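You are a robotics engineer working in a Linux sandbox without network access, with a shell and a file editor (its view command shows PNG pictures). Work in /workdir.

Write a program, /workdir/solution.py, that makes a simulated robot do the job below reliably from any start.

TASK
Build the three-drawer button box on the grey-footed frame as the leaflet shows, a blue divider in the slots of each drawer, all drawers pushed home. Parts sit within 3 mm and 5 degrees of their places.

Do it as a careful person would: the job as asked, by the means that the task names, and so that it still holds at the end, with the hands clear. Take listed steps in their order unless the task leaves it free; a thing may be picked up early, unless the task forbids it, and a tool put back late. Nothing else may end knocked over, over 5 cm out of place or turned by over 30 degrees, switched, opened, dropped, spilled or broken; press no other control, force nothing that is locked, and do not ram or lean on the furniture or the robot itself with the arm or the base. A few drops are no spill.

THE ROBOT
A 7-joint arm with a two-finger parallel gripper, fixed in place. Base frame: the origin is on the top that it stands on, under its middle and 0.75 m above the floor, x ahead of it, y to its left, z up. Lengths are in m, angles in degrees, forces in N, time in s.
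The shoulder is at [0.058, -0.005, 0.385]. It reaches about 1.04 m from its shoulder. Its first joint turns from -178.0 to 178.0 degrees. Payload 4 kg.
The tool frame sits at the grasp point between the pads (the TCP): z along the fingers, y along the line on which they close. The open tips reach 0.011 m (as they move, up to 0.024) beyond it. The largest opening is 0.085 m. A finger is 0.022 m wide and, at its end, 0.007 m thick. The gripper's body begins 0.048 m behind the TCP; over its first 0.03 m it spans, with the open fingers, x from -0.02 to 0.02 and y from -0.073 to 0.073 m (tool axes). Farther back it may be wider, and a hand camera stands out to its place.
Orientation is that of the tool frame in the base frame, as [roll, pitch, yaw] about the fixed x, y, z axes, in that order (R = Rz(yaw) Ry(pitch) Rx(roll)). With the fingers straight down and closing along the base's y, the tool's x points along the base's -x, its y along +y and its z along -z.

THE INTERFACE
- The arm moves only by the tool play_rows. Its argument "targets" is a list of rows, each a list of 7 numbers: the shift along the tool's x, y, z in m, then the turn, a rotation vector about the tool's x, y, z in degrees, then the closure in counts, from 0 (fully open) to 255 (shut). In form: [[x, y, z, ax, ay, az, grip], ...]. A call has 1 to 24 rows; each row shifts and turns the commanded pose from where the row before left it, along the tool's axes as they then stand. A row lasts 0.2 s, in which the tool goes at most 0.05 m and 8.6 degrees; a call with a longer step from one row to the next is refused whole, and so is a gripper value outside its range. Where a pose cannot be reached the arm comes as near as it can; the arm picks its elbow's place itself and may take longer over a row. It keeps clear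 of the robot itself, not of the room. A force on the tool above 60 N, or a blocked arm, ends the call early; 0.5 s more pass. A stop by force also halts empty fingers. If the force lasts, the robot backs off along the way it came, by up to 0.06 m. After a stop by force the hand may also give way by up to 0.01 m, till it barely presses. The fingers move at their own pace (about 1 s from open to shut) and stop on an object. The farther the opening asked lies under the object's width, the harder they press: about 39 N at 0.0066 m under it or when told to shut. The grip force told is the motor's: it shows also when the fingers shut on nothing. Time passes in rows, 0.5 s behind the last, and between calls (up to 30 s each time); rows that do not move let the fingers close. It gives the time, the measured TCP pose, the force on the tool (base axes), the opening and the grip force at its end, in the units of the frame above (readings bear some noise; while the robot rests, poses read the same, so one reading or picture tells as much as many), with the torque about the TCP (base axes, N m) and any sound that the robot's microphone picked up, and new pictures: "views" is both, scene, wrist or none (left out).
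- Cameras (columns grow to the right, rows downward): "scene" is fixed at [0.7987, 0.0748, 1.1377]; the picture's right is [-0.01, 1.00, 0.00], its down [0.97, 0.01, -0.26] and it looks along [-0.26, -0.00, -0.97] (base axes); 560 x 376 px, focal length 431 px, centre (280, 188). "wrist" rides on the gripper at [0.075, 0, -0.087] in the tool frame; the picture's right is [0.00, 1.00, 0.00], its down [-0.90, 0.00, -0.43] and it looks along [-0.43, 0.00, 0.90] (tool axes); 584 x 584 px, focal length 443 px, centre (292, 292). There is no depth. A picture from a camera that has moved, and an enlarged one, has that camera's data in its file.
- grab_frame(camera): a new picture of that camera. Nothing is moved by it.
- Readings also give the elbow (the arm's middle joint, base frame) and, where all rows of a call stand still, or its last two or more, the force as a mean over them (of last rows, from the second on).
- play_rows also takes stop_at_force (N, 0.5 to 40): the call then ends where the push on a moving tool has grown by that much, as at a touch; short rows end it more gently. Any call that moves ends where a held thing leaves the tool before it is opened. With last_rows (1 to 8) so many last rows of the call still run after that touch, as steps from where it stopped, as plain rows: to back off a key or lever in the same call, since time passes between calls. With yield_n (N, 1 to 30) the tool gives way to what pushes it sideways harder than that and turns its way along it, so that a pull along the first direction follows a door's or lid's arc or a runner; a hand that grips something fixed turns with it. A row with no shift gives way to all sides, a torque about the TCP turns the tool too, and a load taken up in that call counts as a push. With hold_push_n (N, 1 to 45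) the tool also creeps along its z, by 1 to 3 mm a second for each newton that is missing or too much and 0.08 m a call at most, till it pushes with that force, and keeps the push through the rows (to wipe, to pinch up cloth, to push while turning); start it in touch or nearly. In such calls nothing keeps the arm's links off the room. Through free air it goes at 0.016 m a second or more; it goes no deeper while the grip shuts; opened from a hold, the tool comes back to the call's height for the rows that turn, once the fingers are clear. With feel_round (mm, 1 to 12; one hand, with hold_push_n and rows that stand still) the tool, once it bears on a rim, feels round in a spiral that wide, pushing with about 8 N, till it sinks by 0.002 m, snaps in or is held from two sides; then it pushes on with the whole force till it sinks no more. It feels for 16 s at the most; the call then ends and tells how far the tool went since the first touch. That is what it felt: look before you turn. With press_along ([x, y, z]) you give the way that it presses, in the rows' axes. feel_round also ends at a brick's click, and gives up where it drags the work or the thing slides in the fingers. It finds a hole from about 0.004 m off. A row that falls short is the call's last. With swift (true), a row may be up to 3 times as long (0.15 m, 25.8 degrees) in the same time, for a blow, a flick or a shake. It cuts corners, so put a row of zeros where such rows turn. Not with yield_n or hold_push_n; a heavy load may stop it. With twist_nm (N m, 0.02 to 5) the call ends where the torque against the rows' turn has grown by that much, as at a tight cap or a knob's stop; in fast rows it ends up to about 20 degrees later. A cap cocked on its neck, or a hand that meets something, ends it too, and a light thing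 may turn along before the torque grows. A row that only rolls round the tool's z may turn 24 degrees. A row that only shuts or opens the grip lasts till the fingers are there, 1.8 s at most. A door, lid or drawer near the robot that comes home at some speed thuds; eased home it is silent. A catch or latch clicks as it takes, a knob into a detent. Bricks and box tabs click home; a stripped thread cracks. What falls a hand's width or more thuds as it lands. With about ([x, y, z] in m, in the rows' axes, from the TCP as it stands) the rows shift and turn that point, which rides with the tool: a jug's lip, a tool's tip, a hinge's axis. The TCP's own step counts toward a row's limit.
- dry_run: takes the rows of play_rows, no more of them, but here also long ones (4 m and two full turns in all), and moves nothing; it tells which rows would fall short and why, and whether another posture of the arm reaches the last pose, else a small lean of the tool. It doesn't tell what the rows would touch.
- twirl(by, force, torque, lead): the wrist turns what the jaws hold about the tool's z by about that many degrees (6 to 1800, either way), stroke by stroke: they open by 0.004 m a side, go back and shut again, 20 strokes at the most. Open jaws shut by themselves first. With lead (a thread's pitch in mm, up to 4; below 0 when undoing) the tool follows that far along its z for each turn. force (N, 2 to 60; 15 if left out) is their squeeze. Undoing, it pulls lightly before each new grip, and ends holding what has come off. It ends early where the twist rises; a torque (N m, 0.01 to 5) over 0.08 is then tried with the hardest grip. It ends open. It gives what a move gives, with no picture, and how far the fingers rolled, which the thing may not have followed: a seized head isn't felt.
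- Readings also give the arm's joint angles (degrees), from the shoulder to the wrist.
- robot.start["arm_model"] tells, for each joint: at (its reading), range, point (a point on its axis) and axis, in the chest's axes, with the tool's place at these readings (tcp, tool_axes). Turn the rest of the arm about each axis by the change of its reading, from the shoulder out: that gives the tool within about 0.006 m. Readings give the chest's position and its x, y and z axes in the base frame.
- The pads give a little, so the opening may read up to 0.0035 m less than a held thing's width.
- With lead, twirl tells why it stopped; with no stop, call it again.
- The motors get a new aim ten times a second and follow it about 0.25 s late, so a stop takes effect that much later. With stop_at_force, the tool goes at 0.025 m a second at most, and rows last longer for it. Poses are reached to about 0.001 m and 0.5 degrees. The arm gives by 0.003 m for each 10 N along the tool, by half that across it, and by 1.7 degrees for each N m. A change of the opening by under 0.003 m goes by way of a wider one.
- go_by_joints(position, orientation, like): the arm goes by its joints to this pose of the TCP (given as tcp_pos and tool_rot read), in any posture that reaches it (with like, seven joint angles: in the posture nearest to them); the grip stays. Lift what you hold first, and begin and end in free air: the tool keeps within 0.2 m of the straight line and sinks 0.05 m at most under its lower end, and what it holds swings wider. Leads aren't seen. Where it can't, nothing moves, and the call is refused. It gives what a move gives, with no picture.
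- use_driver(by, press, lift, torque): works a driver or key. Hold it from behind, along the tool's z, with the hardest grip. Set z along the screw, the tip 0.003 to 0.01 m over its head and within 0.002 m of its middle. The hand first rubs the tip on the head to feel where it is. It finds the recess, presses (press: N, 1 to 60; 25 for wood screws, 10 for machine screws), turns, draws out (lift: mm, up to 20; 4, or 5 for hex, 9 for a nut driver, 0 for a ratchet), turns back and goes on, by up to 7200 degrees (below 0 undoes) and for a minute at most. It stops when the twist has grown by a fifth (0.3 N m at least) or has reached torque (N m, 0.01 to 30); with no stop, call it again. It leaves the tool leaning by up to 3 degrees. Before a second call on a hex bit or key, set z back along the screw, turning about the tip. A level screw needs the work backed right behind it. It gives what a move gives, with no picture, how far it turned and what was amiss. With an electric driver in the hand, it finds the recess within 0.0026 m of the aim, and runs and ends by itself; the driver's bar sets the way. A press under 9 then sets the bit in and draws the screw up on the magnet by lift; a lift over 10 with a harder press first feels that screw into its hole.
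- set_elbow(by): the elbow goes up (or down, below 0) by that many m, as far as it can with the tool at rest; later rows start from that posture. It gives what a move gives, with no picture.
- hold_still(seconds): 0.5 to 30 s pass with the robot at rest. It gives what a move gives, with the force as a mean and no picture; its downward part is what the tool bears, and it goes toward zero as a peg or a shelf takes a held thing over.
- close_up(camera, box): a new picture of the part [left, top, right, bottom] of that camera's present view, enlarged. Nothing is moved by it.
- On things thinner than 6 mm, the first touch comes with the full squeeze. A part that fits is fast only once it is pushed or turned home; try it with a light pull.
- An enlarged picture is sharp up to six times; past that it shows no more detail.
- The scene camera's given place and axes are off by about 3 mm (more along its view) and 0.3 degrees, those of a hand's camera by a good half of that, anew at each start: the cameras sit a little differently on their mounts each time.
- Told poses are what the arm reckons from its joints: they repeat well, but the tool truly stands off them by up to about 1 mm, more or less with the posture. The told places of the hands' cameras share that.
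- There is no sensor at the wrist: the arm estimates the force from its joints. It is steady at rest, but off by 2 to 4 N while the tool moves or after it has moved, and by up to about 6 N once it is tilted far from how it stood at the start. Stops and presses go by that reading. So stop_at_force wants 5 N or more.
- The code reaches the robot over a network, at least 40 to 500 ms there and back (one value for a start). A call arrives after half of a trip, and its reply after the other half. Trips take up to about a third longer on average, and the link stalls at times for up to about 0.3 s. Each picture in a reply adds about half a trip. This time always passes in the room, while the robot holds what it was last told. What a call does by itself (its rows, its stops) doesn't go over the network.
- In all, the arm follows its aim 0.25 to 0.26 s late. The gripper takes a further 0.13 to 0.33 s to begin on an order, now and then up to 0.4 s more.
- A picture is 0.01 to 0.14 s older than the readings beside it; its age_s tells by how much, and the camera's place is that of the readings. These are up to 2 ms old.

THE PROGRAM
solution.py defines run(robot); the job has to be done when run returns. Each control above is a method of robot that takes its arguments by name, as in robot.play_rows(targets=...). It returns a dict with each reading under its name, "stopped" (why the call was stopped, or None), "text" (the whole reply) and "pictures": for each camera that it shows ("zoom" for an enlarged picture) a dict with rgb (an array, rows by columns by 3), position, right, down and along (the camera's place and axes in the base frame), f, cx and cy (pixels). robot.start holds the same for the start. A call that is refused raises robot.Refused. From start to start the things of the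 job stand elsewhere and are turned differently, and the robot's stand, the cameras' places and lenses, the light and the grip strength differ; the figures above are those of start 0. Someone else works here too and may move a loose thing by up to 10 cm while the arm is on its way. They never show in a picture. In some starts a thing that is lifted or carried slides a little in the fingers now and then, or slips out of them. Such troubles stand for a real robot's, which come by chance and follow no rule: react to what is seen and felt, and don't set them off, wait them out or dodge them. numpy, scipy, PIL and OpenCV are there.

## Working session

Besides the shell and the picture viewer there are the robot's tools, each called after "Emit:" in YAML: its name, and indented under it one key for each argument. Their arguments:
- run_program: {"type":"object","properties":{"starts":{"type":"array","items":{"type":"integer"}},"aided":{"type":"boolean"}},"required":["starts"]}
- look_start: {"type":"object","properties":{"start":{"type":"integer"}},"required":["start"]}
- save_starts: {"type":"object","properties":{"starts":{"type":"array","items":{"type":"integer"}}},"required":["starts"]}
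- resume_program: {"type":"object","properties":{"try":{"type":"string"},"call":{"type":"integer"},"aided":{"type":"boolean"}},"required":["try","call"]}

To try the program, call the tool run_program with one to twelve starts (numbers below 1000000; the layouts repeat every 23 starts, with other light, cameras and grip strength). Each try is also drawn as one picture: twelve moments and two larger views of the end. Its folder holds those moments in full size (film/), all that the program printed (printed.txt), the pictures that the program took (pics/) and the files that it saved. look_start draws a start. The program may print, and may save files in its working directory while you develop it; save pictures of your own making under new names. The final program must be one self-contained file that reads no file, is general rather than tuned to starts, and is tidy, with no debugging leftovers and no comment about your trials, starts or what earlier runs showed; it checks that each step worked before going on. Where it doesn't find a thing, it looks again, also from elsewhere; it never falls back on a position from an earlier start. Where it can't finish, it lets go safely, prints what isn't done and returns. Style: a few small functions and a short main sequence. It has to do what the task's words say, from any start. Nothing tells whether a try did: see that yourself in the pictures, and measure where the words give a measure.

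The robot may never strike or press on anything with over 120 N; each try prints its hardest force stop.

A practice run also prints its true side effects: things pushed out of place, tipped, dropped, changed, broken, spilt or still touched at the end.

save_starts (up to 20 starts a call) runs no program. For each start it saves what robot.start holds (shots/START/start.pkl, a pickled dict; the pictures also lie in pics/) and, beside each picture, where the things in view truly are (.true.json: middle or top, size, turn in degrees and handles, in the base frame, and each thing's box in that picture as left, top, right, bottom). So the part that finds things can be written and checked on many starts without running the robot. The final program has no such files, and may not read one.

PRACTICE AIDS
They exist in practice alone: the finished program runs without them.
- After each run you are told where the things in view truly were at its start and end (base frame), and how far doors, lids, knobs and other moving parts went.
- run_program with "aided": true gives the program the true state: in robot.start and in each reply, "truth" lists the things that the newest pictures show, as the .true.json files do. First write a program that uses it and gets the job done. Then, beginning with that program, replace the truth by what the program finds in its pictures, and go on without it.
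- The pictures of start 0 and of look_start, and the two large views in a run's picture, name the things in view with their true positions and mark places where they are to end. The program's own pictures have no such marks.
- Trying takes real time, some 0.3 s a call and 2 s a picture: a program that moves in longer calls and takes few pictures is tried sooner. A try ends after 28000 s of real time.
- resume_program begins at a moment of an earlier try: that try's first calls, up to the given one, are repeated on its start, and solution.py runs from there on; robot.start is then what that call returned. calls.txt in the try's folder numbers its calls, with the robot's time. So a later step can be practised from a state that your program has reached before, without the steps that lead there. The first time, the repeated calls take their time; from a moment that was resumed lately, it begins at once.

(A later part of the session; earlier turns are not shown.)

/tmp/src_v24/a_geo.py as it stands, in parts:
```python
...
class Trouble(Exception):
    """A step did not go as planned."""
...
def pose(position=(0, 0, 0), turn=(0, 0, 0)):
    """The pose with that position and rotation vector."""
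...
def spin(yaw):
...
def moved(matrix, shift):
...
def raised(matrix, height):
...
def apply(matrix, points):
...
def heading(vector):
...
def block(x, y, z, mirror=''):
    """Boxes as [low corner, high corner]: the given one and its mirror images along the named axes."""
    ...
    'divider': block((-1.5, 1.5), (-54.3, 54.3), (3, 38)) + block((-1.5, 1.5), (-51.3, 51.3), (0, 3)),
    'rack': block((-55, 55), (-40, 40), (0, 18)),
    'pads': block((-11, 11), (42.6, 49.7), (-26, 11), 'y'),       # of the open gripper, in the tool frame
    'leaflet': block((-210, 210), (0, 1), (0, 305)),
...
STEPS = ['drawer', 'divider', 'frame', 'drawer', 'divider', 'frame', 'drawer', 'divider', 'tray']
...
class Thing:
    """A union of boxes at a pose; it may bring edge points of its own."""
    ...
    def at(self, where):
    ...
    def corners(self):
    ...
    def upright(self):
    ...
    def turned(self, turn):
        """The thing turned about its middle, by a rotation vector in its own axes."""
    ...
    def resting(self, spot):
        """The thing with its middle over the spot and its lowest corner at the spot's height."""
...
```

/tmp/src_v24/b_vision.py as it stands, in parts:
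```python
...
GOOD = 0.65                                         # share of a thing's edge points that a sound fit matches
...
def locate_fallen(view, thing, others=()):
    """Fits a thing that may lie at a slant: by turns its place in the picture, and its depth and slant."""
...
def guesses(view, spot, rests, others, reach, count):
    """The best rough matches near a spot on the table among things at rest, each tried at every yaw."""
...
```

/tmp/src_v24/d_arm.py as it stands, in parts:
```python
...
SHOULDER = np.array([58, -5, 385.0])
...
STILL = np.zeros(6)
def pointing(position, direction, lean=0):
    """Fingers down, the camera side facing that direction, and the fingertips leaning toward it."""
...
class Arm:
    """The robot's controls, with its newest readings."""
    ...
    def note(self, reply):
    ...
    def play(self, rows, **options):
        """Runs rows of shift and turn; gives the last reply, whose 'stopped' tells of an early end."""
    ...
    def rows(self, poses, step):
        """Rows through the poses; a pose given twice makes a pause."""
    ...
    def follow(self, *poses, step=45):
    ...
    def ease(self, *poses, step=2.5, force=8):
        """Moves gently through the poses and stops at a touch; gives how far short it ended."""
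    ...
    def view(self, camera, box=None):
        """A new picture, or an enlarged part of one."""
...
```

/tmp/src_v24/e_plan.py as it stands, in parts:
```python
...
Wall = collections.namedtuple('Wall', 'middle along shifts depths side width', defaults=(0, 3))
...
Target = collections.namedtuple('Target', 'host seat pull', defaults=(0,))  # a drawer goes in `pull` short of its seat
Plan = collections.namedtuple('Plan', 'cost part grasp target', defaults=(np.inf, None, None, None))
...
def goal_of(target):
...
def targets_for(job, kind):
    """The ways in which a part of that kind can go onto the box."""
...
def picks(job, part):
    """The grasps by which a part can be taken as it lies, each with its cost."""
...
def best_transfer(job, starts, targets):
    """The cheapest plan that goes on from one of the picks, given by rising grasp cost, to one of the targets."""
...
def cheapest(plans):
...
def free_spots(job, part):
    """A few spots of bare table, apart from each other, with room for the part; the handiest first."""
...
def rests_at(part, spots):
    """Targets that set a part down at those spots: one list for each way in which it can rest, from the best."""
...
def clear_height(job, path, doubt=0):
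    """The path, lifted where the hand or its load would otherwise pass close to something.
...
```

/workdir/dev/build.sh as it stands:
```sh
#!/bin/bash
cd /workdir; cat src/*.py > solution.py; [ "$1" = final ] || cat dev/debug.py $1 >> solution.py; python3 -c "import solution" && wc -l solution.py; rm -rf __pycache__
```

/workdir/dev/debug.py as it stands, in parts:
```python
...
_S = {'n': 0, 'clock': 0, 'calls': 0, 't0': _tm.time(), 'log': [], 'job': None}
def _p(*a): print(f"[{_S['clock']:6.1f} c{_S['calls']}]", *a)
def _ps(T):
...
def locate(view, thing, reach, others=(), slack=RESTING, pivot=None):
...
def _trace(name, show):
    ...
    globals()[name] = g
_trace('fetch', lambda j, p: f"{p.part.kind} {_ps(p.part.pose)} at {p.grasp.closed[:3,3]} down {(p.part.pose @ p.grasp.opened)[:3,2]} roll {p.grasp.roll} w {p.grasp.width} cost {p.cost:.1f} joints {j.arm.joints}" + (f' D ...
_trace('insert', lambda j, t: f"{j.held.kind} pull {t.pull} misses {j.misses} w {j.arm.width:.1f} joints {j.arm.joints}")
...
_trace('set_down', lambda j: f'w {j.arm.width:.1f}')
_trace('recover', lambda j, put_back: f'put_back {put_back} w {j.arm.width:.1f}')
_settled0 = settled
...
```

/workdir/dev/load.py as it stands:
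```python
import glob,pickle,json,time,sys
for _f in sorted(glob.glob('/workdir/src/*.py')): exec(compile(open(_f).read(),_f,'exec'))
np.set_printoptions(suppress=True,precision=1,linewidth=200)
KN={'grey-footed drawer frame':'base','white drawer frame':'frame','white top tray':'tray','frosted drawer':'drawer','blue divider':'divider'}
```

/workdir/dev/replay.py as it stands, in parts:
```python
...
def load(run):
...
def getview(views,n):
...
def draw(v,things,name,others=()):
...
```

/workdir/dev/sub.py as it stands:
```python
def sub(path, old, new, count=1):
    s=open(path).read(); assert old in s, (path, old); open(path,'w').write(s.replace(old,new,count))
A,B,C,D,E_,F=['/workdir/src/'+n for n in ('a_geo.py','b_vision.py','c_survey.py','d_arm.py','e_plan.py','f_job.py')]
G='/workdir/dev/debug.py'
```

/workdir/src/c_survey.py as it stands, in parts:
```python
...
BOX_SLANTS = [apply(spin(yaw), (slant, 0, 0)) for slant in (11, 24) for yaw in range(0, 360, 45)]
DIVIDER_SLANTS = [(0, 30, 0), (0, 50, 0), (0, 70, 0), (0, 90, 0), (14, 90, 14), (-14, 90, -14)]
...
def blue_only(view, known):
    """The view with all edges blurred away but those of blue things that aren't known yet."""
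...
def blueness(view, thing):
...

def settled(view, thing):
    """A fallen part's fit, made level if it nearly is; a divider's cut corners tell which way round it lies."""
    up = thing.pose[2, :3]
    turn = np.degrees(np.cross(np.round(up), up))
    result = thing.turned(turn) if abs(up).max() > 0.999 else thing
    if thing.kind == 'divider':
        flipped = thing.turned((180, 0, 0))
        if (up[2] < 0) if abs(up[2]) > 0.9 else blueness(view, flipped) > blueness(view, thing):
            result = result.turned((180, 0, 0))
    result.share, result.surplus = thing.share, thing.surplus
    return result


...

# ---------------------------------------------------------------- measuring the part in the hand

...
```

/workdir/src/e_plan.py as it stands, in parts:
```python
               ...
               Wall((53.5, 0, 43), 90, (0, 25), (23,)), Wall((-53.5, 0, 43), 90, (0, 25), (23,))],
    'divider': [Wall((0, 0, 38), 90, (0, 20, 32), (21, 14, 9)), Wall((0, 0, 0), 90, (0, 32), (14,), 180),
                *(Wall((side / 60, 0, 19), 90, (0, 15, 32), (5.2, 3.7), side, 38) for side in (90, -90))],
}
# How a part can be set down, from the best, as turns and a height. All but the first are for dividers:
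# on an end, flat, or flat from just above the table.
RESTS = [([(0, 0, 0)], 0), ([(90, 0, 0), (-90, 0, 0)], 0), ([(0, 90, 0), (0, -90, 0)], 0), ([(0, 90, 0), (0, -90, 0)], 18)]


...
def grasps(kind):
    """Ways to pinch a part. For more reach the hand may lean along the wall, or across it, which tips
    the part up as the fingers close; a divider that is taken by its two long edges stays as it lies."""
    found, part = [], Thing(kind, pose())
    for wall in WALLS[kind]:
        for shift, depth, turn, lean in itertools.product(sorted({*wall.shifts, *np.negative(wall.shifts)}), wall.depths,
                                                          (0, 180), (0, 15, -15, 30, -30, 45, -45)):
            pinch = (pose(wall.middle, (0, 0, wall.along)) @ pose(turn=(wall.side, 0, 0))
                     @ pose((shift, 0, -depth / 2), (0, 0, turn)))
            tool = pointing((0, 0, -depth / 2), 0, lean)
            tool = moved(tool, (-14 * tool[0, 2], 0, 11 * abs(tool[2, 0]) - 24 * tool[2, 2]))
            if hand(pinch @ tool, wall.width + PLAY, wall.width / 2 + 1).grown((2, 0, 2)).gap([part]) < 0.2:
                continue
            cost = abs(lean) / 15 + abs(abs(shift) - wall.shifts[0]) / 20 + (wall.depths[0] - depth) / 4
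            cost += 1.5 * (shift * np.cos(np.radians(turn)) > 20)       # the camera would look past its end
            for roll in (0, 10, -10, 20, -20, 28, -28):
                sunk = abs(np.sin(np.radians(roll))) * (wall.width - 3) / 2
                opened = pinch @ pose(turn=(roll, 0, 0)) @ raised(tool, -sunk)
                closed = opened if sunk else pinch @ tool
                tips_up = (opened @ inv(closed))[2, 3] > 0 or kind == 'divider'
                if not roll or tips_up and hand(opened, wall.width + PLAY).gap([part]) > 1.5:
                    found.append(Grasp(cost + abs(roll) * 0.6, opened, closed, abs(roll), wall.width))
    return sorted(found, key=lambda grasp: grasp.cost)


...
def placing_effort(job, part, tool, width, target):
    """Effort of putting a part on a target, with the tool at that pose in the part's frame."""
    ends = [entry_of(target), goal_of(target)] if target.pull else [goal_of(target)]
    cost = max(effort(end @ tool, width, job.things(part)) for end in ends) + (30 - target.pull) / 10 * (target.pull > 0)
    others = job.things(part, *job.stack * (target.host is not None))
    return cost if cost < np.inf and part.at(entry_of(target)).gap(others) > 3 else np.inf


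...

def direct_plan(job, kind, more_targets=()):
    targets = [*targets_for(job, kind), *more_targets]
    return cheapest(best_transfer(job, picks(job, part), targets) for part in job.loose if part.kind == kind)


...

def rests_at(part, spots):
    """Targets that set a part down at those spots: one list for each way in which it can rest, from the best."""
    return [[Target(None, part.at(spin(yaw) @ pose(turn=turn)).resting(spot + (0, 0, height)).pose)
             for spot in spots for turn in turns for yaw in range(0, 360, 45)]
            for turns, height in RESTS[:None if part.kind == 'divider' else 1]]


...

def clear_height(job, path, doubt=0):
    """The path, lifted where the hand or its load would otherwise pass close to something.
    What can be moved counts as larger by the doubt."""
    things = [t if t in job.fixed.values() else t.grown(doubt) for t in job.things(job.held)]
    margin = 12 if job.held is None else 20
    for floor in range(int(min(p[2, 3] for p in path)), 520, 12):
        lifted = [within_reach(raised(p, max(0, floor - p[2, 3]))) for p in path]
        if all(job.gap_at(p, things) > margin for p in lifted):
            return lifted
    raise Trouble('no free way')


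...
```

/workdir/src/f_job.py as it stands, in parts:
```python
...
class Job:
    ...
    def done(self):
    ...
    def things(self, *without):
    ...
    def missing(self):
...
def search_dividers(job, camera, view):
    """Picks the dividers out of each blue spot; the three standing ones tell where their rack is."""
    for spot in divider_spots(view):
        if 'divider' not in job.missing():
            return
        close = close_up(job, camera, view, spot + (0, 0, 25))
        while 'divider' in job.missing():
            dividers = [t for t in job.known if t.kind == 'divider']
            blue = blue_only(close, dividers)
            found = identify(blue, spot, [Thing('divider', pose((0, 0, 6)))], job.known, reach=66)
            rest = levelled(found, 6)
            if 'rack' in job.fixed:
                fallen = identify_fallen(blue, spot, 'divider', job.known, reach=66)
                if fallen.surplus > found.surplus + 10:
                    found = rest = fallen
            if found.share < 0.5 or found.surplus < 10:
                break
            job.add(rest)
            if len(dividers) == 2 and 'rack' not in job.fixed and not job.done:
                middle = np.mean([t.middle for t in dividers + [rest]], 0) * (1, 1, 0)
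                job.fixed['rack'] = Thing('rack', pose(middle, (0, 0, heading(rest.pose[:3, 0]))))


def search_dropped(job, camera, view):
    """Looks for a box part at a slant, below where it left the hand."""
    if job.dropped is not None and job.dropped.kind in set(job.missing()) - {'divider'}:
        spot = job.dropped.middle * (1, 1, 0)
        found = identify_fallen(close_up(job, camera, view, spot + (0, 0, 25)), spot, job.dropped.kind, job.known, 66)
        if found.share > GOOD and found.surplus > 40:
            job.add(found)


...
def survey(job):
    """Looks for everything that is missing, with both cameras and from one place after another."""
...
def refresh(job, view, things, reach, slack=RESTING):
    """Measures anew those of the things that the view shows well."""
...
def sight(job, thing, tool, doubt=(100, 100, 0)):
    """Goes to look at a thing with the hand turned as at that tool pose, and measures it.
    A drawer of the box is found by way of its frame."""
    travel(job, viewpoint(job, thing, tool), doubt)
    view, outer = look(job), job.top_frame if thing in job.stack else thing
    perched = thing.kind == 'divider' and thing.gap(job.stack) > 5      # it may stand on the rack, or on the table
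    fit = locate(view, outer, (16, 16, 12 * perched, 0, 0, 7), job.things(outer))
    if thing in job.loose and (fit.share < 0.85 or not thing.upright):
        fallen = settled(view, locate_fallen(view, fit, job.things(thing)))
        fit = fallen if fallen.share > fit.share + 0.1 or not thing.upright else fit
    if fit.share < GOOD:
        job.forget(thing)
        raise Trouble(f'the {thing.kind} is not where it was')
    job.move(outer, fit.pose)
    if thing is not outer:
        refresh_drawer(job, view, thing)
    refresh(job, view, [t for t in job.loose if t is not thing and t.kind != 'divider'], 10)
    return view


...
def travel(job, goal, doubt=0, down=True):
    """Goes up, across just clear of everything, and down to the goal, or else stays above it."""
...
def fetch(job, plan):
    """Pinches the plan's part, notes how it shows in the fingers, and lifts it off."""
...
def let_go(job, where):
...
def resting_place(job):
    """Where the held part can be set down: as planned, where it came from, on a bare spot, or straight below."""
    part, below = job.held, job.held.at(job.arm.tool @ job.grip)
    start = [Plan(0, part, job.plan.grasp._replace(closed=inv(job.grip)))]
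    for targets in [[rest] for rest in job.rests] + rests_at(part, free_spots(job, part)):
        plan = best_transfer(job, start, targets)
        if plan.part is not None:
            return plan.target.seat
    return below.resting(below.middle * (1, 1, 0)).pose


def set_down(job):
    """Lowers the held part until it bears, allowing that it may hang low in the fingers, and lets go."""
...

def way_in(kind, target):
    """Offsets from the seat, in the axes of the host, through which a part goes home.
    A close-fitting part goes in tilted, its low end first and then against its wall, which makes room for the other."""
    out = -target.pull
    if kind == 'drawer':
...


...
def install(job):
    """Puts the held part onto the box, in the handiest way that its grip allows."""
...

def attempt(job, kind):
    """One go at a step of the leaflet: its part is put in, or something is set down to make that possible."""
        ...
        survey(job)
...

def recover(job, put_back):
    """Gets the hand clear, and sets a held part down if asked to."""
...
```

View /tmp/m121.png

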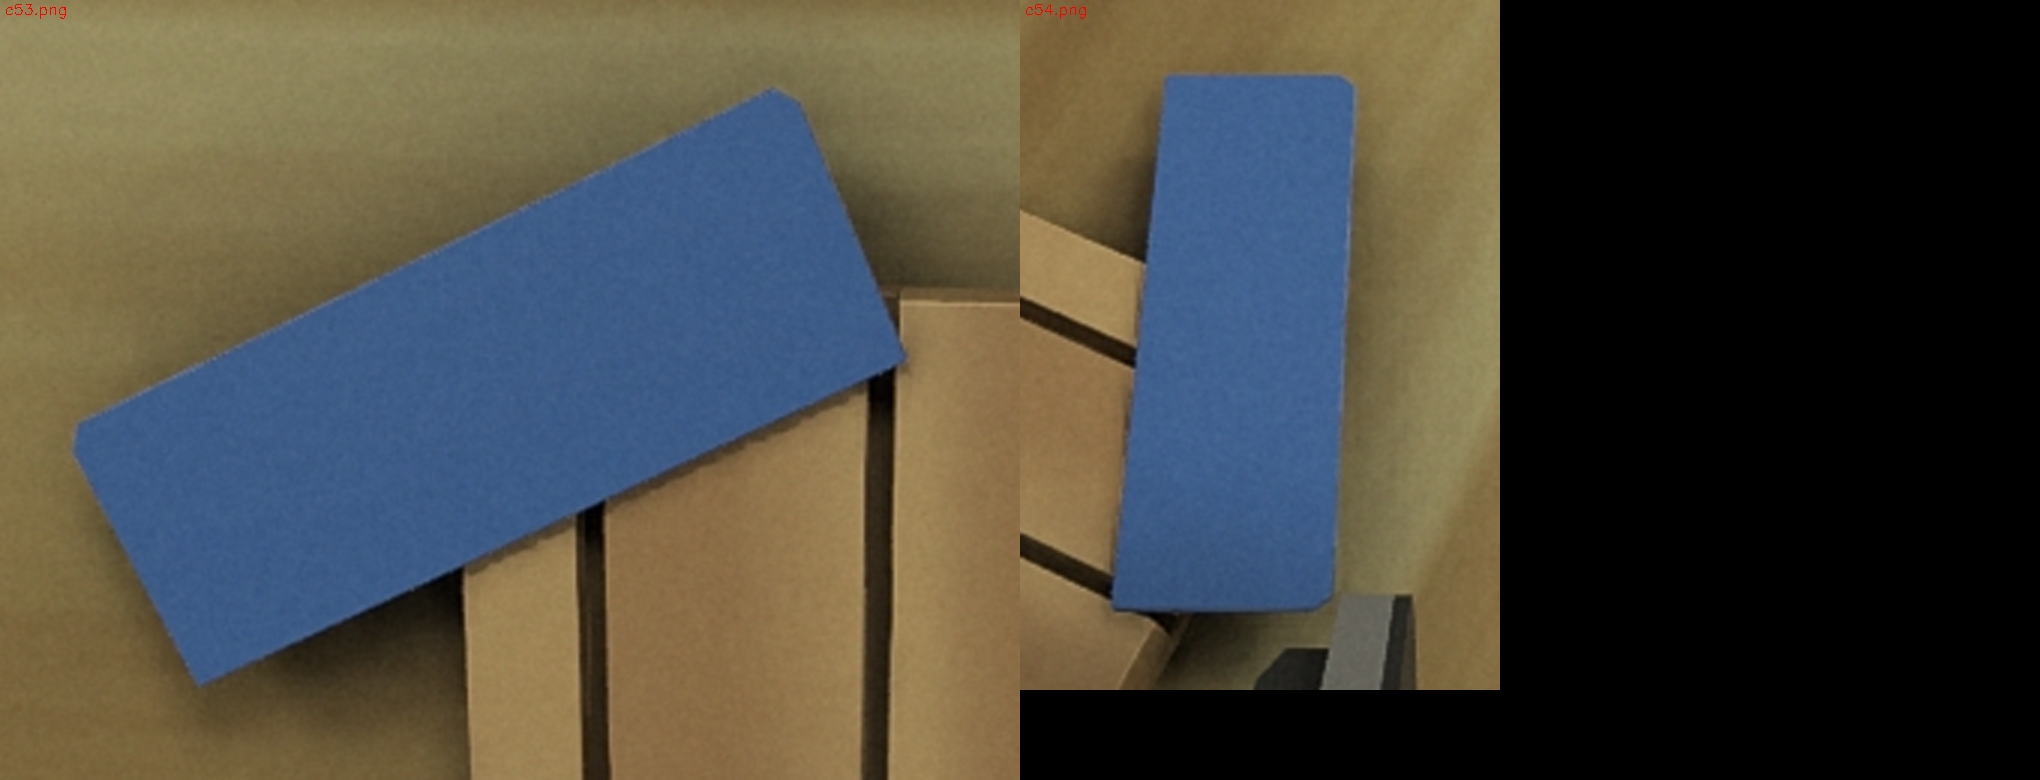

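```bash
cd /workdir && cp -r src /tmp/src_v27 && cat > /tmp/ed.py <<'E'
exec(open('/workdir/dev/sub.py').read())
sub(A,"""    'rack': block((-55, 55), (-40, 40), (0, 18)),
""","""    'rack': (block((-58, 58), (-40, 40), (0, 6)) + block((2, 38), (-40, 40), (6, 18), 'x')
             + block((42, 58), (-40, 40), (6, 18), 'x')),
""")
s=open(C).read()
i=s.index('def settled('); j=s.index('# ---------------------------------------------------------------- measuring the part')
s=s[:i]+'''def plausible(view, fit):
    return fit.corners[:, 2].min() > -25 and (fit.kind != 'divider' or blueness(view, fit) > 0.7)


def settled(view, fit, others):
    """A fallen part's fit, or a level one on the table or the rack if that suits the view about as well.
    A lying divider's cut corners tell which edge is its foot."""
    up, ray = fit.pose[2, :3], fit.middle - view.eye
    level = fit.turned(Rotation.align_vectors([up], [np.eye(3)[abs(up).argmax()] * np.sign(max(up, key=abs))])[0]
                       .as_rotvec(degrees=True))
    drops = level.corners[:, 2].min() - np.array([0, 6, 18] if fit.kind == 'divider' else [0])
    levels = [locate(view, level.at(moved(level.pose, -ray * drop / ray[2])), (3, 3, 0, 0, 0, 2), others) for drop in drops]
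    best = max(levels + [fit], key=lambda t: t.surplus + (t is not fit) * (5 + 0.1 * t.count))
    flipped, tilt = best.turned((180, 0, 0)), best.pose[2, 2]
    if fit.kind == 'divider' and (tilt < 0 if abs(tilt) > 0.9 else blueness(view, flipped) > blueness(view, best)):
        best.pose = flipped.pose
    return best


def identify_fallen(view, spot, kind, others, reach):
    """The best fit near a spot for a part that lies flat or at a slant."""
    part = Thing(kind, pose())
    slants, height = (DIVIDER_SLANTS, 9) if kind == 'divider' else (BOX_SLANTS, 0)
    rests = [part.turned(slant).resting((0, 0, height)) for slant in slants]
    fits = [locate_fallen(view, guess, others) for guess in guesses(view, spot, rests, others, reach, 8)]
    return settled(view, max(fits, key=lambda t: (plausible(view, t), t.surplus)), others)


'''+s[j:]
open(C,'w').write(s)

sub(E_,"""    'divider': [Wall((0, 0, 38), 90, (0, 20, 32), (21, 14, 9)), Wall((0, 0, 0), 90, (0, 32), (14,), 180),
                *(Wall((side / 60, 0, 19), 90, (0, 15, 32), (5.2, 3.7), side, 38) for side in (90, -90))],
}
# How a part can be set down, from the best, as turns and a height. All but the first are for dividers:
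# on an end, flat, or flat from just above the table.
RESTS = [([(0, 0, 0)], 0), ([(90, 0, 0), (-90, 0, 0)], 0), ([(0, 90, 0), (0, -90, 0)], 0), ([(0, 90, 0), (0, -90, 0)], 18)]
""","""    'divider': [Wall((0, 0, 38), 90, (0, 20, 32), (21, 14, 9)),
                *(Wall((side / 60, 0, 19), 90, (0, 15), (5.2,), side, 38) for side in (90, -90))],
}
""")
sub(E_,"""    the part up as the fingers close; a divider that is taken by its two long edges stays as it lies.\"\"\"""","""    the part up as the fingers close. A fallen divider can also be taken by its two long edges.\"\"\"""")
sub(E_,"""            for roll in (0, 10, -10, 20, -20, 28, -28):
                sunk = abs(np.sin(np.radians(roll))) * (wall.width - 3) / 2
                opened = pinch @ pose(turn=(roll, 0, 0)) @ raised(tool, -sunk)
                closed = opened if sunk else pinch @ tool
""","""            for roll in (0,) if wall.side else (0, 10, -10, 20, -20, 28, -28):
                opened, closed = pinch @ pose(turn=(roll, 0, 0)) @ tool, pinch @ tool
""")
sub(E_,"*job.stack * (target.host is not None))","*job.stack * (target.host in job.stack))")
sub(E_,'''def direct_plan(job, kind, more_targets=()):
    targets = [*targets_for(job, kind), *more_targets]
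    return cheapest(best_transfer(job, picks(job, part), targets) for part in job.loose if part.kind == kind)
''','''def plan_to(job, kind, targets):
    return cheapest(best_transfer(job, picks(job, part), targets) for part in job.loose if part.kind == kind)


def direct_plan(job, kind):
    return plan_to(job, kind, targets_for(job, kind))


def leaning_plan(job, kind):
    """A plan that leans a fallen divider on a side of the rack, with its foot outward."""
    seats = [spin(yaw) @ pose((side + 20, 0, 13), (0, -60, 0)) @ spin(turn)
             for yaw, side in zip((0, 90, 180, 270), (58, 40, 58, 40)) for turn in (0, 180)]
    return plan_to(job, kind, [Target(job.fixed['rack'], seat) for seat in seats]) if kind == 'divider' else Plan()
''')
s=open(E_).read()
i=s.index('def rests_at('); j=s.index('def clear_height(')
s=s[:i]+'''def rests_for(job, part):
    """Targets that stand a part on bare table."""
    return [Target(None, part.at(spin(yaw)).resting(spot).pose) for spot in free_spots(job, part) for yaw in range(0, 360, 45)]


def detour_plan(job, kind):
    """A plan that sets down the part itself, a neighbour or the bare base elsewhere, so that the step can be done."""
    def cost_with(part, where):
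        here, part.pose = part.pose, where
        cost, part.pose = direct_plan(job, kind).cost, here
        return cost

    movable = sorted((t for t in job.loose if t.kind != 'divider'), key=lambda t: norm(t.middle - job.stack[0].middle))
    in_the_way = [t for t in movable if cost_with(t, raised(t.pose, 2000)) < np.inf]
    for part in in_the_way + [t for t in job.loose if t.kind == kind] + job.stack * (job.done == 0):
        starts, plans = list(picks(job, part)), []
        for target in rests_for(job, part) * bool(starts):
            plan = best_transfer(job, starts, [target])
            if plan.part is not None and sum(p.cost < np.inf for p in plans) < 6:
                plans.append(plan._replace(cost=plan.cost + cost_with(part, target.seat)))
        if cheapest(plans).part is not None:
            return cheapest(plans)
    return Plan()


'''+s[j:]
open(E_,'w').write(s)

sub(F,"""                if fallen.surplus > found.surplus + 10:
""","""                if plausible(blue, fallen) and fallen.surplus > found.surplus + 10:
""")
sub(F,"if found.share > GOOD and found.surplus > 40:","if found.share > GOOD and found.surplus > 40 and plausible(view, found):")
sub(F,"""        fallen = settled(view, locate_fallen(view, fit, job.things(thing)))
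        fit = fallen if fallen.share > fit.share + 0.1 or not thing.upright else fit
    if fit.share < GOOD:
""","""        fallen = settled(view, locate_fallen(view, fit, job.things(thing)), job.things(thing))
        fit = fallen if fallen.share > fit.share + 0.1 or not thing.upright else fit
    if fit.share < GOOD or not (fit.upright or plausible(view, fit)):
""")
sub(F,"""    refresh(job, view, [t for t in job.loose if t is not thing and t.kind != 'divider'], 10)
""","""    refresh(job, view, [t for t in job.things(thing, *job.stack) if t.kind in ('frame', 'drawer', 'tray', 'rack')], 10)
""")
sub(F,"for targets in [[rest] for rest in job.rests] + rests_at(part, free_spots(job, part)):","for targets in [*([rest] for rest in job.rests), rests_for(job, part)]:")
sub(F,'''def way_in(kind, target):''','''def stand_up(job):
    """Leans a divider that is held by its long edges on the rack, and lets go. The lower finger then
    pushes its foot along the table to the rack's side, which brings it upright."""
    arm, lean = job.arm, goal_of(job.plan.target)
    inward = apply(spin(heading(lean[:3, 2])), (1, 0, 0))
    travel(job, raised(lean @ inv(job.grip), 15))
    arm.ease(raised(arm.tool, -30), step=4)
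    arm.follow(raised(arm.tool, 2.5))
    let_go(job, moved(pose(lean[:3, 3] * (1, 1, 0), (0, 0, heading(lean[:3, 0]))), 18.5 * inward))
    arm.ease(raised(arm.tool, -10))
    arm.follow(raised(arm.tool, 1.2))
    arm.ease(moved(arm.tool, 35 * inward))
    arm.follow(moved(arm.tool, -5 * inward), step=2.5)


def way_in(kind, target):''')
s=open(F).read()
i=s.index('def attempt('); j=s.index('def recover(')
s=s[:i]+'''def choose_plan(job, kind):
    """The most direct plan there is for a step. If there is none, its parts are looked at again from close by."""
    for planner in (direct_plan, leaning_plan, detour_plan):
        plan = planner(job, kind)
        if plan.part is not None:
            return plan
    for part in [t for t in job.loose if t.kind == kind]:
        sight(job, part, pointing(part.middle, heading(part.middle - SHOULDER), 15))
    raise Trouble(f'no way to take a {kind} to the box')


def attempt(job, kind):
    """One go at a step of the leaflet: its part is put in, or something is set down to make that possible."""
    if job.missing():
        survey(job)
    if not job.box_seen or 'rack' not in job.fixed:
        raise Trouble('the grey-footed frame or the rack is not to be seen')
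    if job.held is None:
        fetch(job, choose_plan(job, kind))
    if job.plan.target.host is job.fixed['rack']:
        stand_up(job)
    elif job.plan.target.host in job.stack and job.held.kind == kind:
        install(job)
    else:
        set_down(job)


'''+s[j:]
open(F,'w').write(s)

sub(G,"""def settled(view, thing):
    t = _settled0(view, thing); n""","""def settled(view, thing, others):
    _p(f'   v{view.n} free {thing.kind} share {thing.share:.2f} surplus {thing.surplus:.0f} mid {thing.middle} up {np.round(thing.pose[2,:3],2).tolist()}')
    t = _settled0(view, thing, others); n""")
sub(G,"(f' DETOUR to {_ps(p.target.seat)}' if p.target.host is None else ''))","(f' DETOUR to {_ps(goal_of(p.target))}' if p.target.host not in j.stack else ''))")
sub(G,"_trace('recover',","_trace('stand_up', lambda j: f'w {j.arm.width:.1f}')\n_trace('recover',")
E
python3 /tmp/ed.py
cat > dev/sab.py <<'E'

# ---- practice only: lets go of chosen parts on the way, to exercise the search and the pick-up of fallen parts
import json as _js
_glide0 = Arm.glide
def _glide(self, path):
    job = _S['job']
    if 'drops' not in _S:
        spec = _js.load(open('/workdir/dev/sab.json'))
        rng = np.random.default_rng(int(self.robot.start['pictures']['scene']['rgb'].sum()) + spec.get('seed', 0))
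        _S['drops'] = {int(s): [int(rng.integers(*spec['rows'][STEPS[s] != 'divider'])) for _ in range(spec.get('repeat', 1))] for group, n in spec['groups'] for s in rng.choice(group, n, replace=False)}
        _p('LET-GO PLAN', _S['drops'])
    if job and job.held is not None and job.plan.target.host in job.stack and _S['drops'].get(job.done):
        n = _S['drops'][job.done].pop(); rows = self.rows([path[0], *path], 45); rows = rows[:min(n, len(rows) - 3)]
        t = [[*map(float, r / [1000, 1000, 1000, 1, 1, 1]), 255 if k < len(rows) - 3 else 225] for k, r in enumerate(rows)]
        self.note(self.robot.play_rows(targets=t)); self.play([STILL])
        _p('LET GO ON PURPOSE', job.held.kind, self.tool[:3, 3]); raise Trouble('let go on purpose')
    _glide0(self, path)
Arm.glide = _glide
E
echo '{"groups":[[[7],1]],"rows":[[6,15],[7,18]],"repeat":3}' > dev/sab.json
cat > /tmp/t2.py <<'E'
exec(open('/workdir/dev/replay.py').read())
for run,items in [('027_start17',[(53,(161,211))]),('027_start7',[(53,(619,439)),(54,(619,439)),(57,(411,271)),(58,(411,271)),(59,(411,271)),(61,(411,251)),(62,(411,251)),(64,(415,226)),(65,(415,226))])]:
    s,l,views=load(run)
    for n,xy in items:
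        v=getview(views,n); t0=time.time(); f=identify_fallen(blue_only(v,[]),np.array([*xy,0.]),'divider',[],66)
        print(run,n,views[n-1][4],f'share {f.share:.2f} surplus {f.surplus:.0f} mid {f.middle} low {f.corners[:,2].min():.1f} up {np.round(f.pose[2,:3],2).tolist()} foot {f.pose[:3,3]} {time.time()-t0:.1f}s')
E
python3 /tmp/t2.py; dev/build.sh dev/sab.py
```

```text
027_start17 53 scene share 0.75 surplus 66 mid [165.5 216.3  20. ] low 18.4 up [-1.0, 0.0, 0.0] foot [184.5 216.7  19.9] 0.7s
027_start7 53 wrist share 0.95 surplus 111 mid [619.4 439.8  20.2] low 18.6 up [-1.0, 0.0, -0.0] foot [601.6 446.2  20.3] 0.8s
027_start7 54 wrist share 0.96 surplus 102 mid [620.  438.2  20.8] low 19.2 up [-1.0, 0.0, -0.0] foot [602.1 444.6  20.8] 0.7s
027_start7 57 wrist share 0.95 surplus 100 mid [410.6 271.4   2.2] low 0.7 up [-1.0, 0.0, -0.0] foot [410.5 290.4   2.2] 0.8s
027_start7 58 wrist share 0.98 surplus 116 mid [411.7 270.8   1.1] low -0.7 up [-1.0, 0.0, 0.0] foot [411.7 289.8   1.1] 0.8s
027_start7 59 wrist share 0.94 surplus 98 mid [411.  271.1   2.3] low -1.1 up [-1.0, -0.01, 0.07] foot [410.9 290.1   1. ] 0.7s
027_start7 61 wrist share 0.96 surplus 74 mid [411.7 251.5   2.3] low 0.8 up [-1.0, 0.0, 0.0] foot [411.4 270.5   2.3] 0.7s
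027_start7 62 wrist share 0.97 surplus 85 mid [413.1 251.2   1. ] low -0.8 up [-1.0, 0.01, -0.0] foot [412.7 270.2   1. ] 0.8s
027_start7 64 wrist share 0.95 surplus 38 mid [416.8 225.4   0.3] low -1.3 up [-1.0, -0.0, 0.0] foot [415.9 244.4   0.2] 0.6s
027_start7 65 wrist share 0.96 surplus 75 mid [414.6 226.5   1.5] low -0.2 up [-1.0, -0.0, -0.0] foot [413.6 245.4   1.5] 0.8s
1465 solution.py
```

```bash
cd /workdir && cat > /tmp/t3.py <<'E'
exec(open('/workdir/dev/replay.py').read())
_l=locate
def locate(*a,**k):
    f=_l(*a,**k); print(f'   level share {f.share:.2f} surplus {f.surplus:.0f} n {f.count} mid {f.middle} up {np.round(f.pose[2,:3],2).tolist()}'); return f
s,l,views=load('027_start7')
for n,xy in [(59,(411,271)),(62,(411,251))]:
    v=getview(views,n); t0=time.time(); f=identify_fallen(blue_only(v,[]),np.array([*xy,0.]),'divider',[],66)
    print(n,views[n-1][4],f'share {f.share:.2f} surplus {f.surplus:.0f} mid {f.middle} low {f.corners[:,2].min():.1f} up {np.round(f.pose[2,:3],2).tolist()} foot {f.pose[:3,3]} {time.time()-t0:.1f}s')
    draw(v,[f],f'/tmp/c{n}.png')
E
python3 /tmp/t3.py;  python3 dev/mont.py /tmp/m122.png 2 1 /tmp/c59.png /tmp/c62.png
```

```text
   level share 0.80 surplus 73 n 252 mid [-1.7  0.  -8.2] up [-0.0, 0.0, 1.0]
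   level share 0.94 surplus 71 n 143 mid [410.9 271.2   1.9] up [-1.0, 0.0, 0.0]
   level share 0.85 surplus 57 n 143 mid [409.2 271.2   2.5] up [-1.0, 0.0, -0.0]
   level share 0.80 surplus 35 n 143 mid [411.5 270.1  15. ] up [-1.0, -0.0, 0.0]
59 wrist share 0.94 surplus 98 mid [411.  271.1   2.3] low -1.1 up [-1.0, -0.01, 0.07] foot [410.9 290.1   1. ] 0.7s
   level share 0.97 surplus 85 n 165 mid [413.1 251.2   1. ] up [-1.0, 0.01, -0.0]
   level share 0.78 surplus 30 n 165 mid [407.4 250.4   6.2] up [-1.0, 0.0, -0.0]
   level share 0.35 surplus -22 n 165 mid [385.8 248.2  19.5] up [-1.0, 0.0, -0.0]
62 wrist share 0.97 surplus 85 mid [413.1 251.2   1. ] low -0.8 up [-1.0, 0.01, -0.0] foot [412.7 270.2   1. ] 0.8s
```

View /tmp/m122.png

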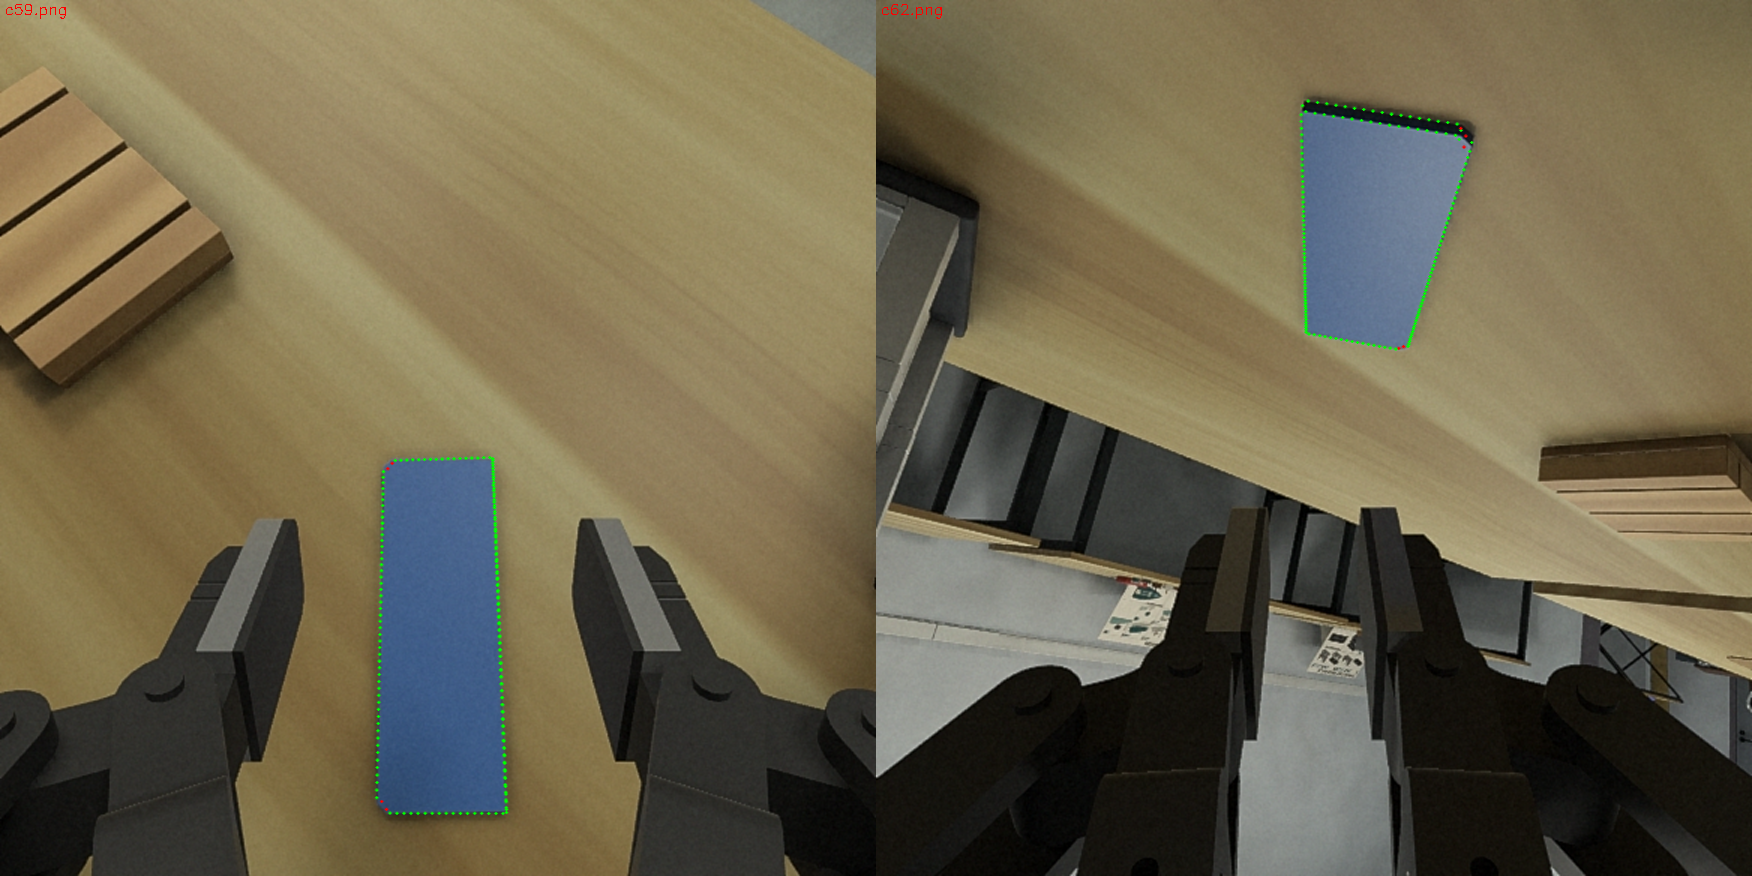

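```bash
cd /workdir && cat > /tmp/ed.py <<'E'
exec(open('/workdir/dev/sub.py').read())
sub(C,"key=lambda t: t.surplus + (t is not fit) * (5 + 0.1 * t.count))","key=lambda t: t.share - 0.08 * (t is fit))")
E
python3 /tmp/ed.py; python3 /tmp/t2.py; dev/build.sh dev/sab.py
```

```text
027_start17 53 scene share 0.87 surplus 91 mid [161.2 210.9   7.8] low 1.8 up [-1.0, -0.07, -0.04] foot [142.3 210.2   8.7] 0.7s
027_start7 53 wrist share 0.95 surplus 111 mid [619.4 439.8  20.2] low 18.6 up [-1.0, 0.0, -0.0] foot [601.6 446.2  20.3] 0.8s
027_start7 54 wrist share 0.96 surplus 102 mid [620.  438.2  20.8] low 19.2 up [-1.0, 0.0, -0.0] foot [602.1 444.6  20.8] 0.7s
027_start7 57 wrist share 0.95 surplus 100 mid [410.6 271.4   2.2] low 0.7 up [-1.0, 0.0, -0.0] foot [410.5 290.4   2.2] 0.8s
027_start7 58 wrist share 0.98 surplus 116 mid [411.7 270.8   1.1] low -0.7 up [-1.0, 0.0, 0.0] foot [411.7 289.8   1.1] 0.8s
027_start7 59 wrist share 0.94 surplus 71 mid [410.9 271.2   1.9] low 0.4 up [-1.0, -0.0, -0.0] foot [410.8 290.2   1.9] 0.7s
027_start7 61 wrist share 0.96 surplus 74 mid [411.7 251.5   2.3] low 0.8 up [-1.0, 0.0, 0.0] foot [411.4 270.5   2.3] 0.7s
027_start7 62 wrist share 0.97 surplus 85 mid [413.1 251.2   1. ] low -0.8 up [-1.0, 0.01, -0.0] foot [412.7 270.2   1. ] 0.8s
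027_start7 64 wrist share 0.95 surplus 38 mid [416.8 225.4   0.3] low -1.3 up [-1.0, -0.0, 0.0] foot [415.9 244.4   0.2] 0.6s
027_start7 65 wrist share 0.96 surplus 75 mid [414.6 226.5   1.5] low -0.2 up [-1.0, -0.0, -0.0] foot [413.6 245.4   1.5] 0.8s
1465 solution.py
```

Emit:
run_program:
  starts: [7,17]

```text
start 7: the program ran to its end; ended at 536 s after 304 calls; force stops 0; side effects: none; picture: runs/028_start7/film.png
truly, at the start (base frame, m): grey-footed drawer frame middle [0.439, 0.035, 0.033], turned -118.0 degrees; white drawer frame middle [0.282, 0.152, 0.029], turned -84.0 degrees; white drawer frame middle [0.306, -0.125, 0.029], turned 128.0 degrees; white top tray middle [0.109, -0.225, 0.013], turned 85.0 degrees; frosted drawer middle [0.4, 0.283, 0.022], turned 54.0 degrees; blue divider middle [0.535, 0.391, 0.025], turned 45.0 degrees; frosted drawer middle [0.629, 0.177, 0.022], turned 82.0 degrees; blue divider middle [0.563, 0.419, 0.025], turned 45.0 degrees; frosted drawer middle [0.757, 0.387, 0.022], turned -27.0 degrees; blue divider middle [0.592, 0.448, 0.025], turned 45.0 degrees
truly, at the end (base frame, m): grey-footed drawer frame middle [0.44, 0.034, 0.033], turned -118.0 degrees; white drawer frame middle [0.439, 0.035, 0.137], turned -118.0 degrees; white drawer frame middle [0.439, 0.035, 0.087], turned -118.0 degrees; white top tray middle [0.109, -0.225, 0.013], turned 85.0 degrees; frosted drawer middle [0.431, 0.041, 0.134], turned -118.0 degrees; blue divider middle [0.505, 0.363, 0.002], turned 45.0 degrees; leaflet middle [0.29, 0.519, 0.133], turned 42.0 degrees
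66 settled divider share 0.97 n 203 d [-0.5  0.   0.1] [-0.23, 0.07, 0.08] [491.1 350.4   2. ] yaw 176.19 tilt -57.30,0.08
[ 521.6 c294]    v66 settled divider share 0.96 n 203 d [ 5.3  1.6 -1.2] [-0.23, 0.05, -0.01] [491.2 350.4   2.2] yaw -123.68 tilt -57.30,-0.01
[ 521.6 c294]    v66 settled divider share 0.73 n 204 d [ 2.1  4.8 -1.9] [-0.17, 0.07, -0.01] [492.7 351.8  17.4] yaw -125.71 tilt -57.30,-0.01
[ 521.6 c294]    v66 fallen divider share 0.97 surplus 104 blue 0.94 mid [504.6 363.8   2. ] low 0.4 up [-1.0, 0.0, -0.0]
Step 8: no way to take a divider to the box
[ 521.6 c294] recover put_back False w 52.8
[ 523.2 c295] attempt 7 divider
[ 527.4 c298]    v67 sight divider share 0.95 n 203 d [ 0.1 -0.2  0. ] [-0.07, 0.06, 0.04] [491.3 350.2   1.9] yaw -176.86 tilt -57.30,0.12
[ 527.4 c298]    v67 free divider share 0.97 surplus 105 mid [504.6 363.6   0.9] up [-1.0, 0.02, -0.03]
[ 527.4 c298]    v67 settled divider share 0.96 n 203 d [-0.4  0.1  0.1] [-0.24, 0.06, 0.07] [491.3 350.2   1.9] yaw 177.03 tilt -57.30,0.07
[ 527.4 c298]    v67 settled divider share 0.95 n 203 d [ 5.4  1.7 -1.2] [-0.23, 0.06, -0.03] [491.4 350.3   2.1] yaw -112.17 tilt -57.30,-0.03
[ 527.4 c298]    v67 settled divider share 0.67 n 203 d [-0.3  4.7  0.2] [-0.56, 0.09, 0.01] [494.4 353.1  19.8] yaw -138.92 tilt -57.30,0.01
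[ 527.4 c298]    v67 fallen divider share 0.96 surplus 103 blue 0.94 mid [504.7 363.7   1.9] low 0.3 up [-1.0, 0.0, -0.0]
Step 8: no way to take a divider to the box
[ 527.4 c298] recover put_back False w 52.8
[ 529.0 c299] attempt 7 divider
[ 533.2 c302]    v68 sight divider share 0.97 n 203 d [ 0.1  0.1 -0.1] [0.06, 0.07, 0.07] [491.2 350.2   1.8] yaw -179.73 tilt -57.30,0.13
[ 533.2 c302]    v68 free divider share 0.97 surplus 106 mid [504.4 363.5   0.7] up [-1.0, 0.02, -0.04]
[ 533.2 c302]    v68 settled divider share 0.97 n 203 d [-0.3  0.1  0. ] [-0.23, 0.07, 0.08] [491.2 350.2   1.8] yaw 175.95 tilt -57.30,0.08
[ 533.2 c302]    v68 settled divider share 0.75 n 203 d [ 1.2 -0.6 -0.7] [-0.14, 0.04, 0.01] [493.3 349.    6.3] yaw -147.59 tilt -57.30,0.01
[ 533.2 c302]    v68 settled divider share 0.73 n 203 d [ 1.8  5.  -1.9] [-0.14, 0.06, 0.0] [492.8 351.7  17.7] yaw -137.70 tilt -57.30,0.00
[ 533.2 c302]    v68 fallen divider share 0.97 surplus 106 blue 0.94 mid [504.6 363.7   1.8] low 0.2 up [-1.0, -0.0, 0.0]
Step 8: no way to take a divider to the box
[ 533.2 c302] recover put_back True w 52.8
Not done: divider, tray
[ 536.3 c304] END real 644 done 7

start 17: the program ran to its end; ended at 476 s after 282 calls; force stops 0; side effects: none; picture: runs/028_start17/film.png
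truly, at the start (base frame, m): grey-footed drawer frame middle [0.521, 0.209, 0.033], turned -179.0 degrees; white drawer frame middle [0.785, 0.395, 0.029], turned 88.0 degrees; white drawer frame middle [0.527, 0.373, 0.029], turned 86.0 degrees; white top tray middle [0.92, 0.179, 0.013], turned -9.0 degrees; frosted drawer middle [0.35, 0.142, 0.022], turned -98.0 degrees; blue divider middle [0.245, 0.202, 0.025], turned 180.0 degrees; frosted drawer middle [0.34, 0.379, 0.022], turned -154.0 degrees; blue divider middle [0.205, 0.202, 0.025], turned 180.0 degrees; frosted drawer middle [0.114, 0.368, 0.022], turned 83.0 degrees; blue divider middle [0.165, 0.202, 0.025], turned 180.0 degrees; leaflet middle [0.397, -0.084, 0.133], turned -171.0 degrees
truly, at the end (base frame, m): grey-footed drawer frame middle [0.522, 0.206, 0.033], turned -179.0 degrees; white drawer frame middle [0.521, 0.208, 0.137], turned -179.0 degrees; white drawer frame middle [0.521, 0.208, 0.087], turned -179.0 degrees; white top tray middle [0.92, 0.179, 0.013], turned -9.0 degrees; frosted drawer middle [0.521, 0.218, 0.084], turned -179.0 degrees; frosted drawer middle [0.522, 0.218, 0.034], turned -179.0 degrees; frosted drawer middle [0.522, 0.218, 0.134], turned -179.0 degrees; blue divider middle [0.16, 0.209, 0.02], turned 167.0 degrees
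c272]    v68 settled divider share 0.49 n 85 d [-0.3 -4.   0. ] [1.94, -0.01, -0.01] [175.2 201.8   1.8] yaw 128.73 tilt -57.30,-0.01
[ 463.1 c272]    v68 settled divider share 0.57 n 86 d [-1.  -2.9 -0.1] [1.31, -0.02, 0.01] [176.6 203.7   8.5] yaw -174.11 tilt -57.30,0.01
[ 463.1 c272]    v68 settled divider share 0.87 n 132 d [-0.8 -0.5 -0.2] [0.11, -0.05, -0.06] [179.2 207.3  20.3] yaw 122.20 tilt -57.30,-0.06
[ 463.1 c272]    v68 fallen divider share 0.87 surplus 56 blue 0.86 mid [160.4 210.2  20.3] low 18.7 up [-1.0, 0.0, -0.0]
Step 8: no way to take a divider to the box
[ 463.1 c272] recover put_back False w 18.0
[ 464.4 c273] attempt 7 divider
[ 468.1 c276]    v69 sight divider share 0.91 n 131 d [-0.2  0.1 -0.1] [0.02, 0.05, 0.07] [141.6 213.1  20.5] yaw 118.25 tilt -57.30,0.13
[ 468.1 c276]    v69 free divider share 0.91 surplus 60 mid [160.4 210.3  20.8] up [-1.0, 0.01, -0.04]
[ 468.1 c276]    v69 settled divider share 0.58 n 83 d [-0.7  5.4 -0.1] [1.96, 0.01, -0.01] [137.7 208.9   2.2] yaw -151.49 tilt -57.30,-0.01
[ 468.1 c276]    v69 settled divider share 0.65 n 85 d [-0.9  3.8 -0. ] [1.38, 0.02, -0.0] [138.9 210.3   8.4] yaw 171.76 tilt -57.30,-0.00
[ 468.1 c276]    v69 settled divider share 0.91 n 131 d [-0.8  0.6  0.1] [0.13, 0.05, 0.05] [141.5 213.   20.3] yaw 125.51 tilt -57.30,0.05
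[ 468.1 c276]    v69 fallen divider share 0.91 surplus 60 blue 0.85 mid [160.3 210.2  20.3] low 18.7 up [-1.0, -0.0, 0.0]
Step 8: no way to take a divider to the box
[ 468.1 c276] recover put_back False w 18.0
[ 469.4 c277] attempt 7 divider
[ 473.1 c280]    v70 sight divider share 0.88 n 128 d [-0.1 -0.   0. ] [-0.02, -0.05, -0.05] [179.1 207.4  20.4] yaw 124.92 tilt -57.30,-0.11
[ 473.1 c280]    v70 free divider share 0.88 surplus 55 mid [160.4 210.3  20.8] up [-1.0, -0.01, 0.03]
[ 473.1 c280]    v70 settled divider share 0.49 n 86 d [-0.5 -4.   0.1] [1.88, -0.01, -0.0] [175.1 201.9   2. ] yaw 165.68 tilt -57.30,-0.00
[ 473.1 c280]    v70 settled divider share 0.54 n 87 d [-0.9 -2.9 -0. ] [1.27, -0.02, 0.0] [176.5 203.8   8.4] yaw 178.54 tilt -57.30,0.00
[ 473.1 c280]    v70 settled divider share 0.88 n 128 d [-0.8 -0.5 -0.1] [0.09, -0.05, -0.06] [179.1 207.4  20.3] yaw 120.90 tilt -57.30,-0.06
[ 473.1 c280]    v70 fallen divider share 0.88 surplus 55 blue 0.85 mid [160.3 210.2  20.3] low 18.8 up [-1.0, 0.0, -0.0]
Step 8: no way to take a divider to the box
[ 473.1 c280] recover put_back True w 18.0
Not done: divider, tray
[ 475.9 c282] END real 582 done 7
```

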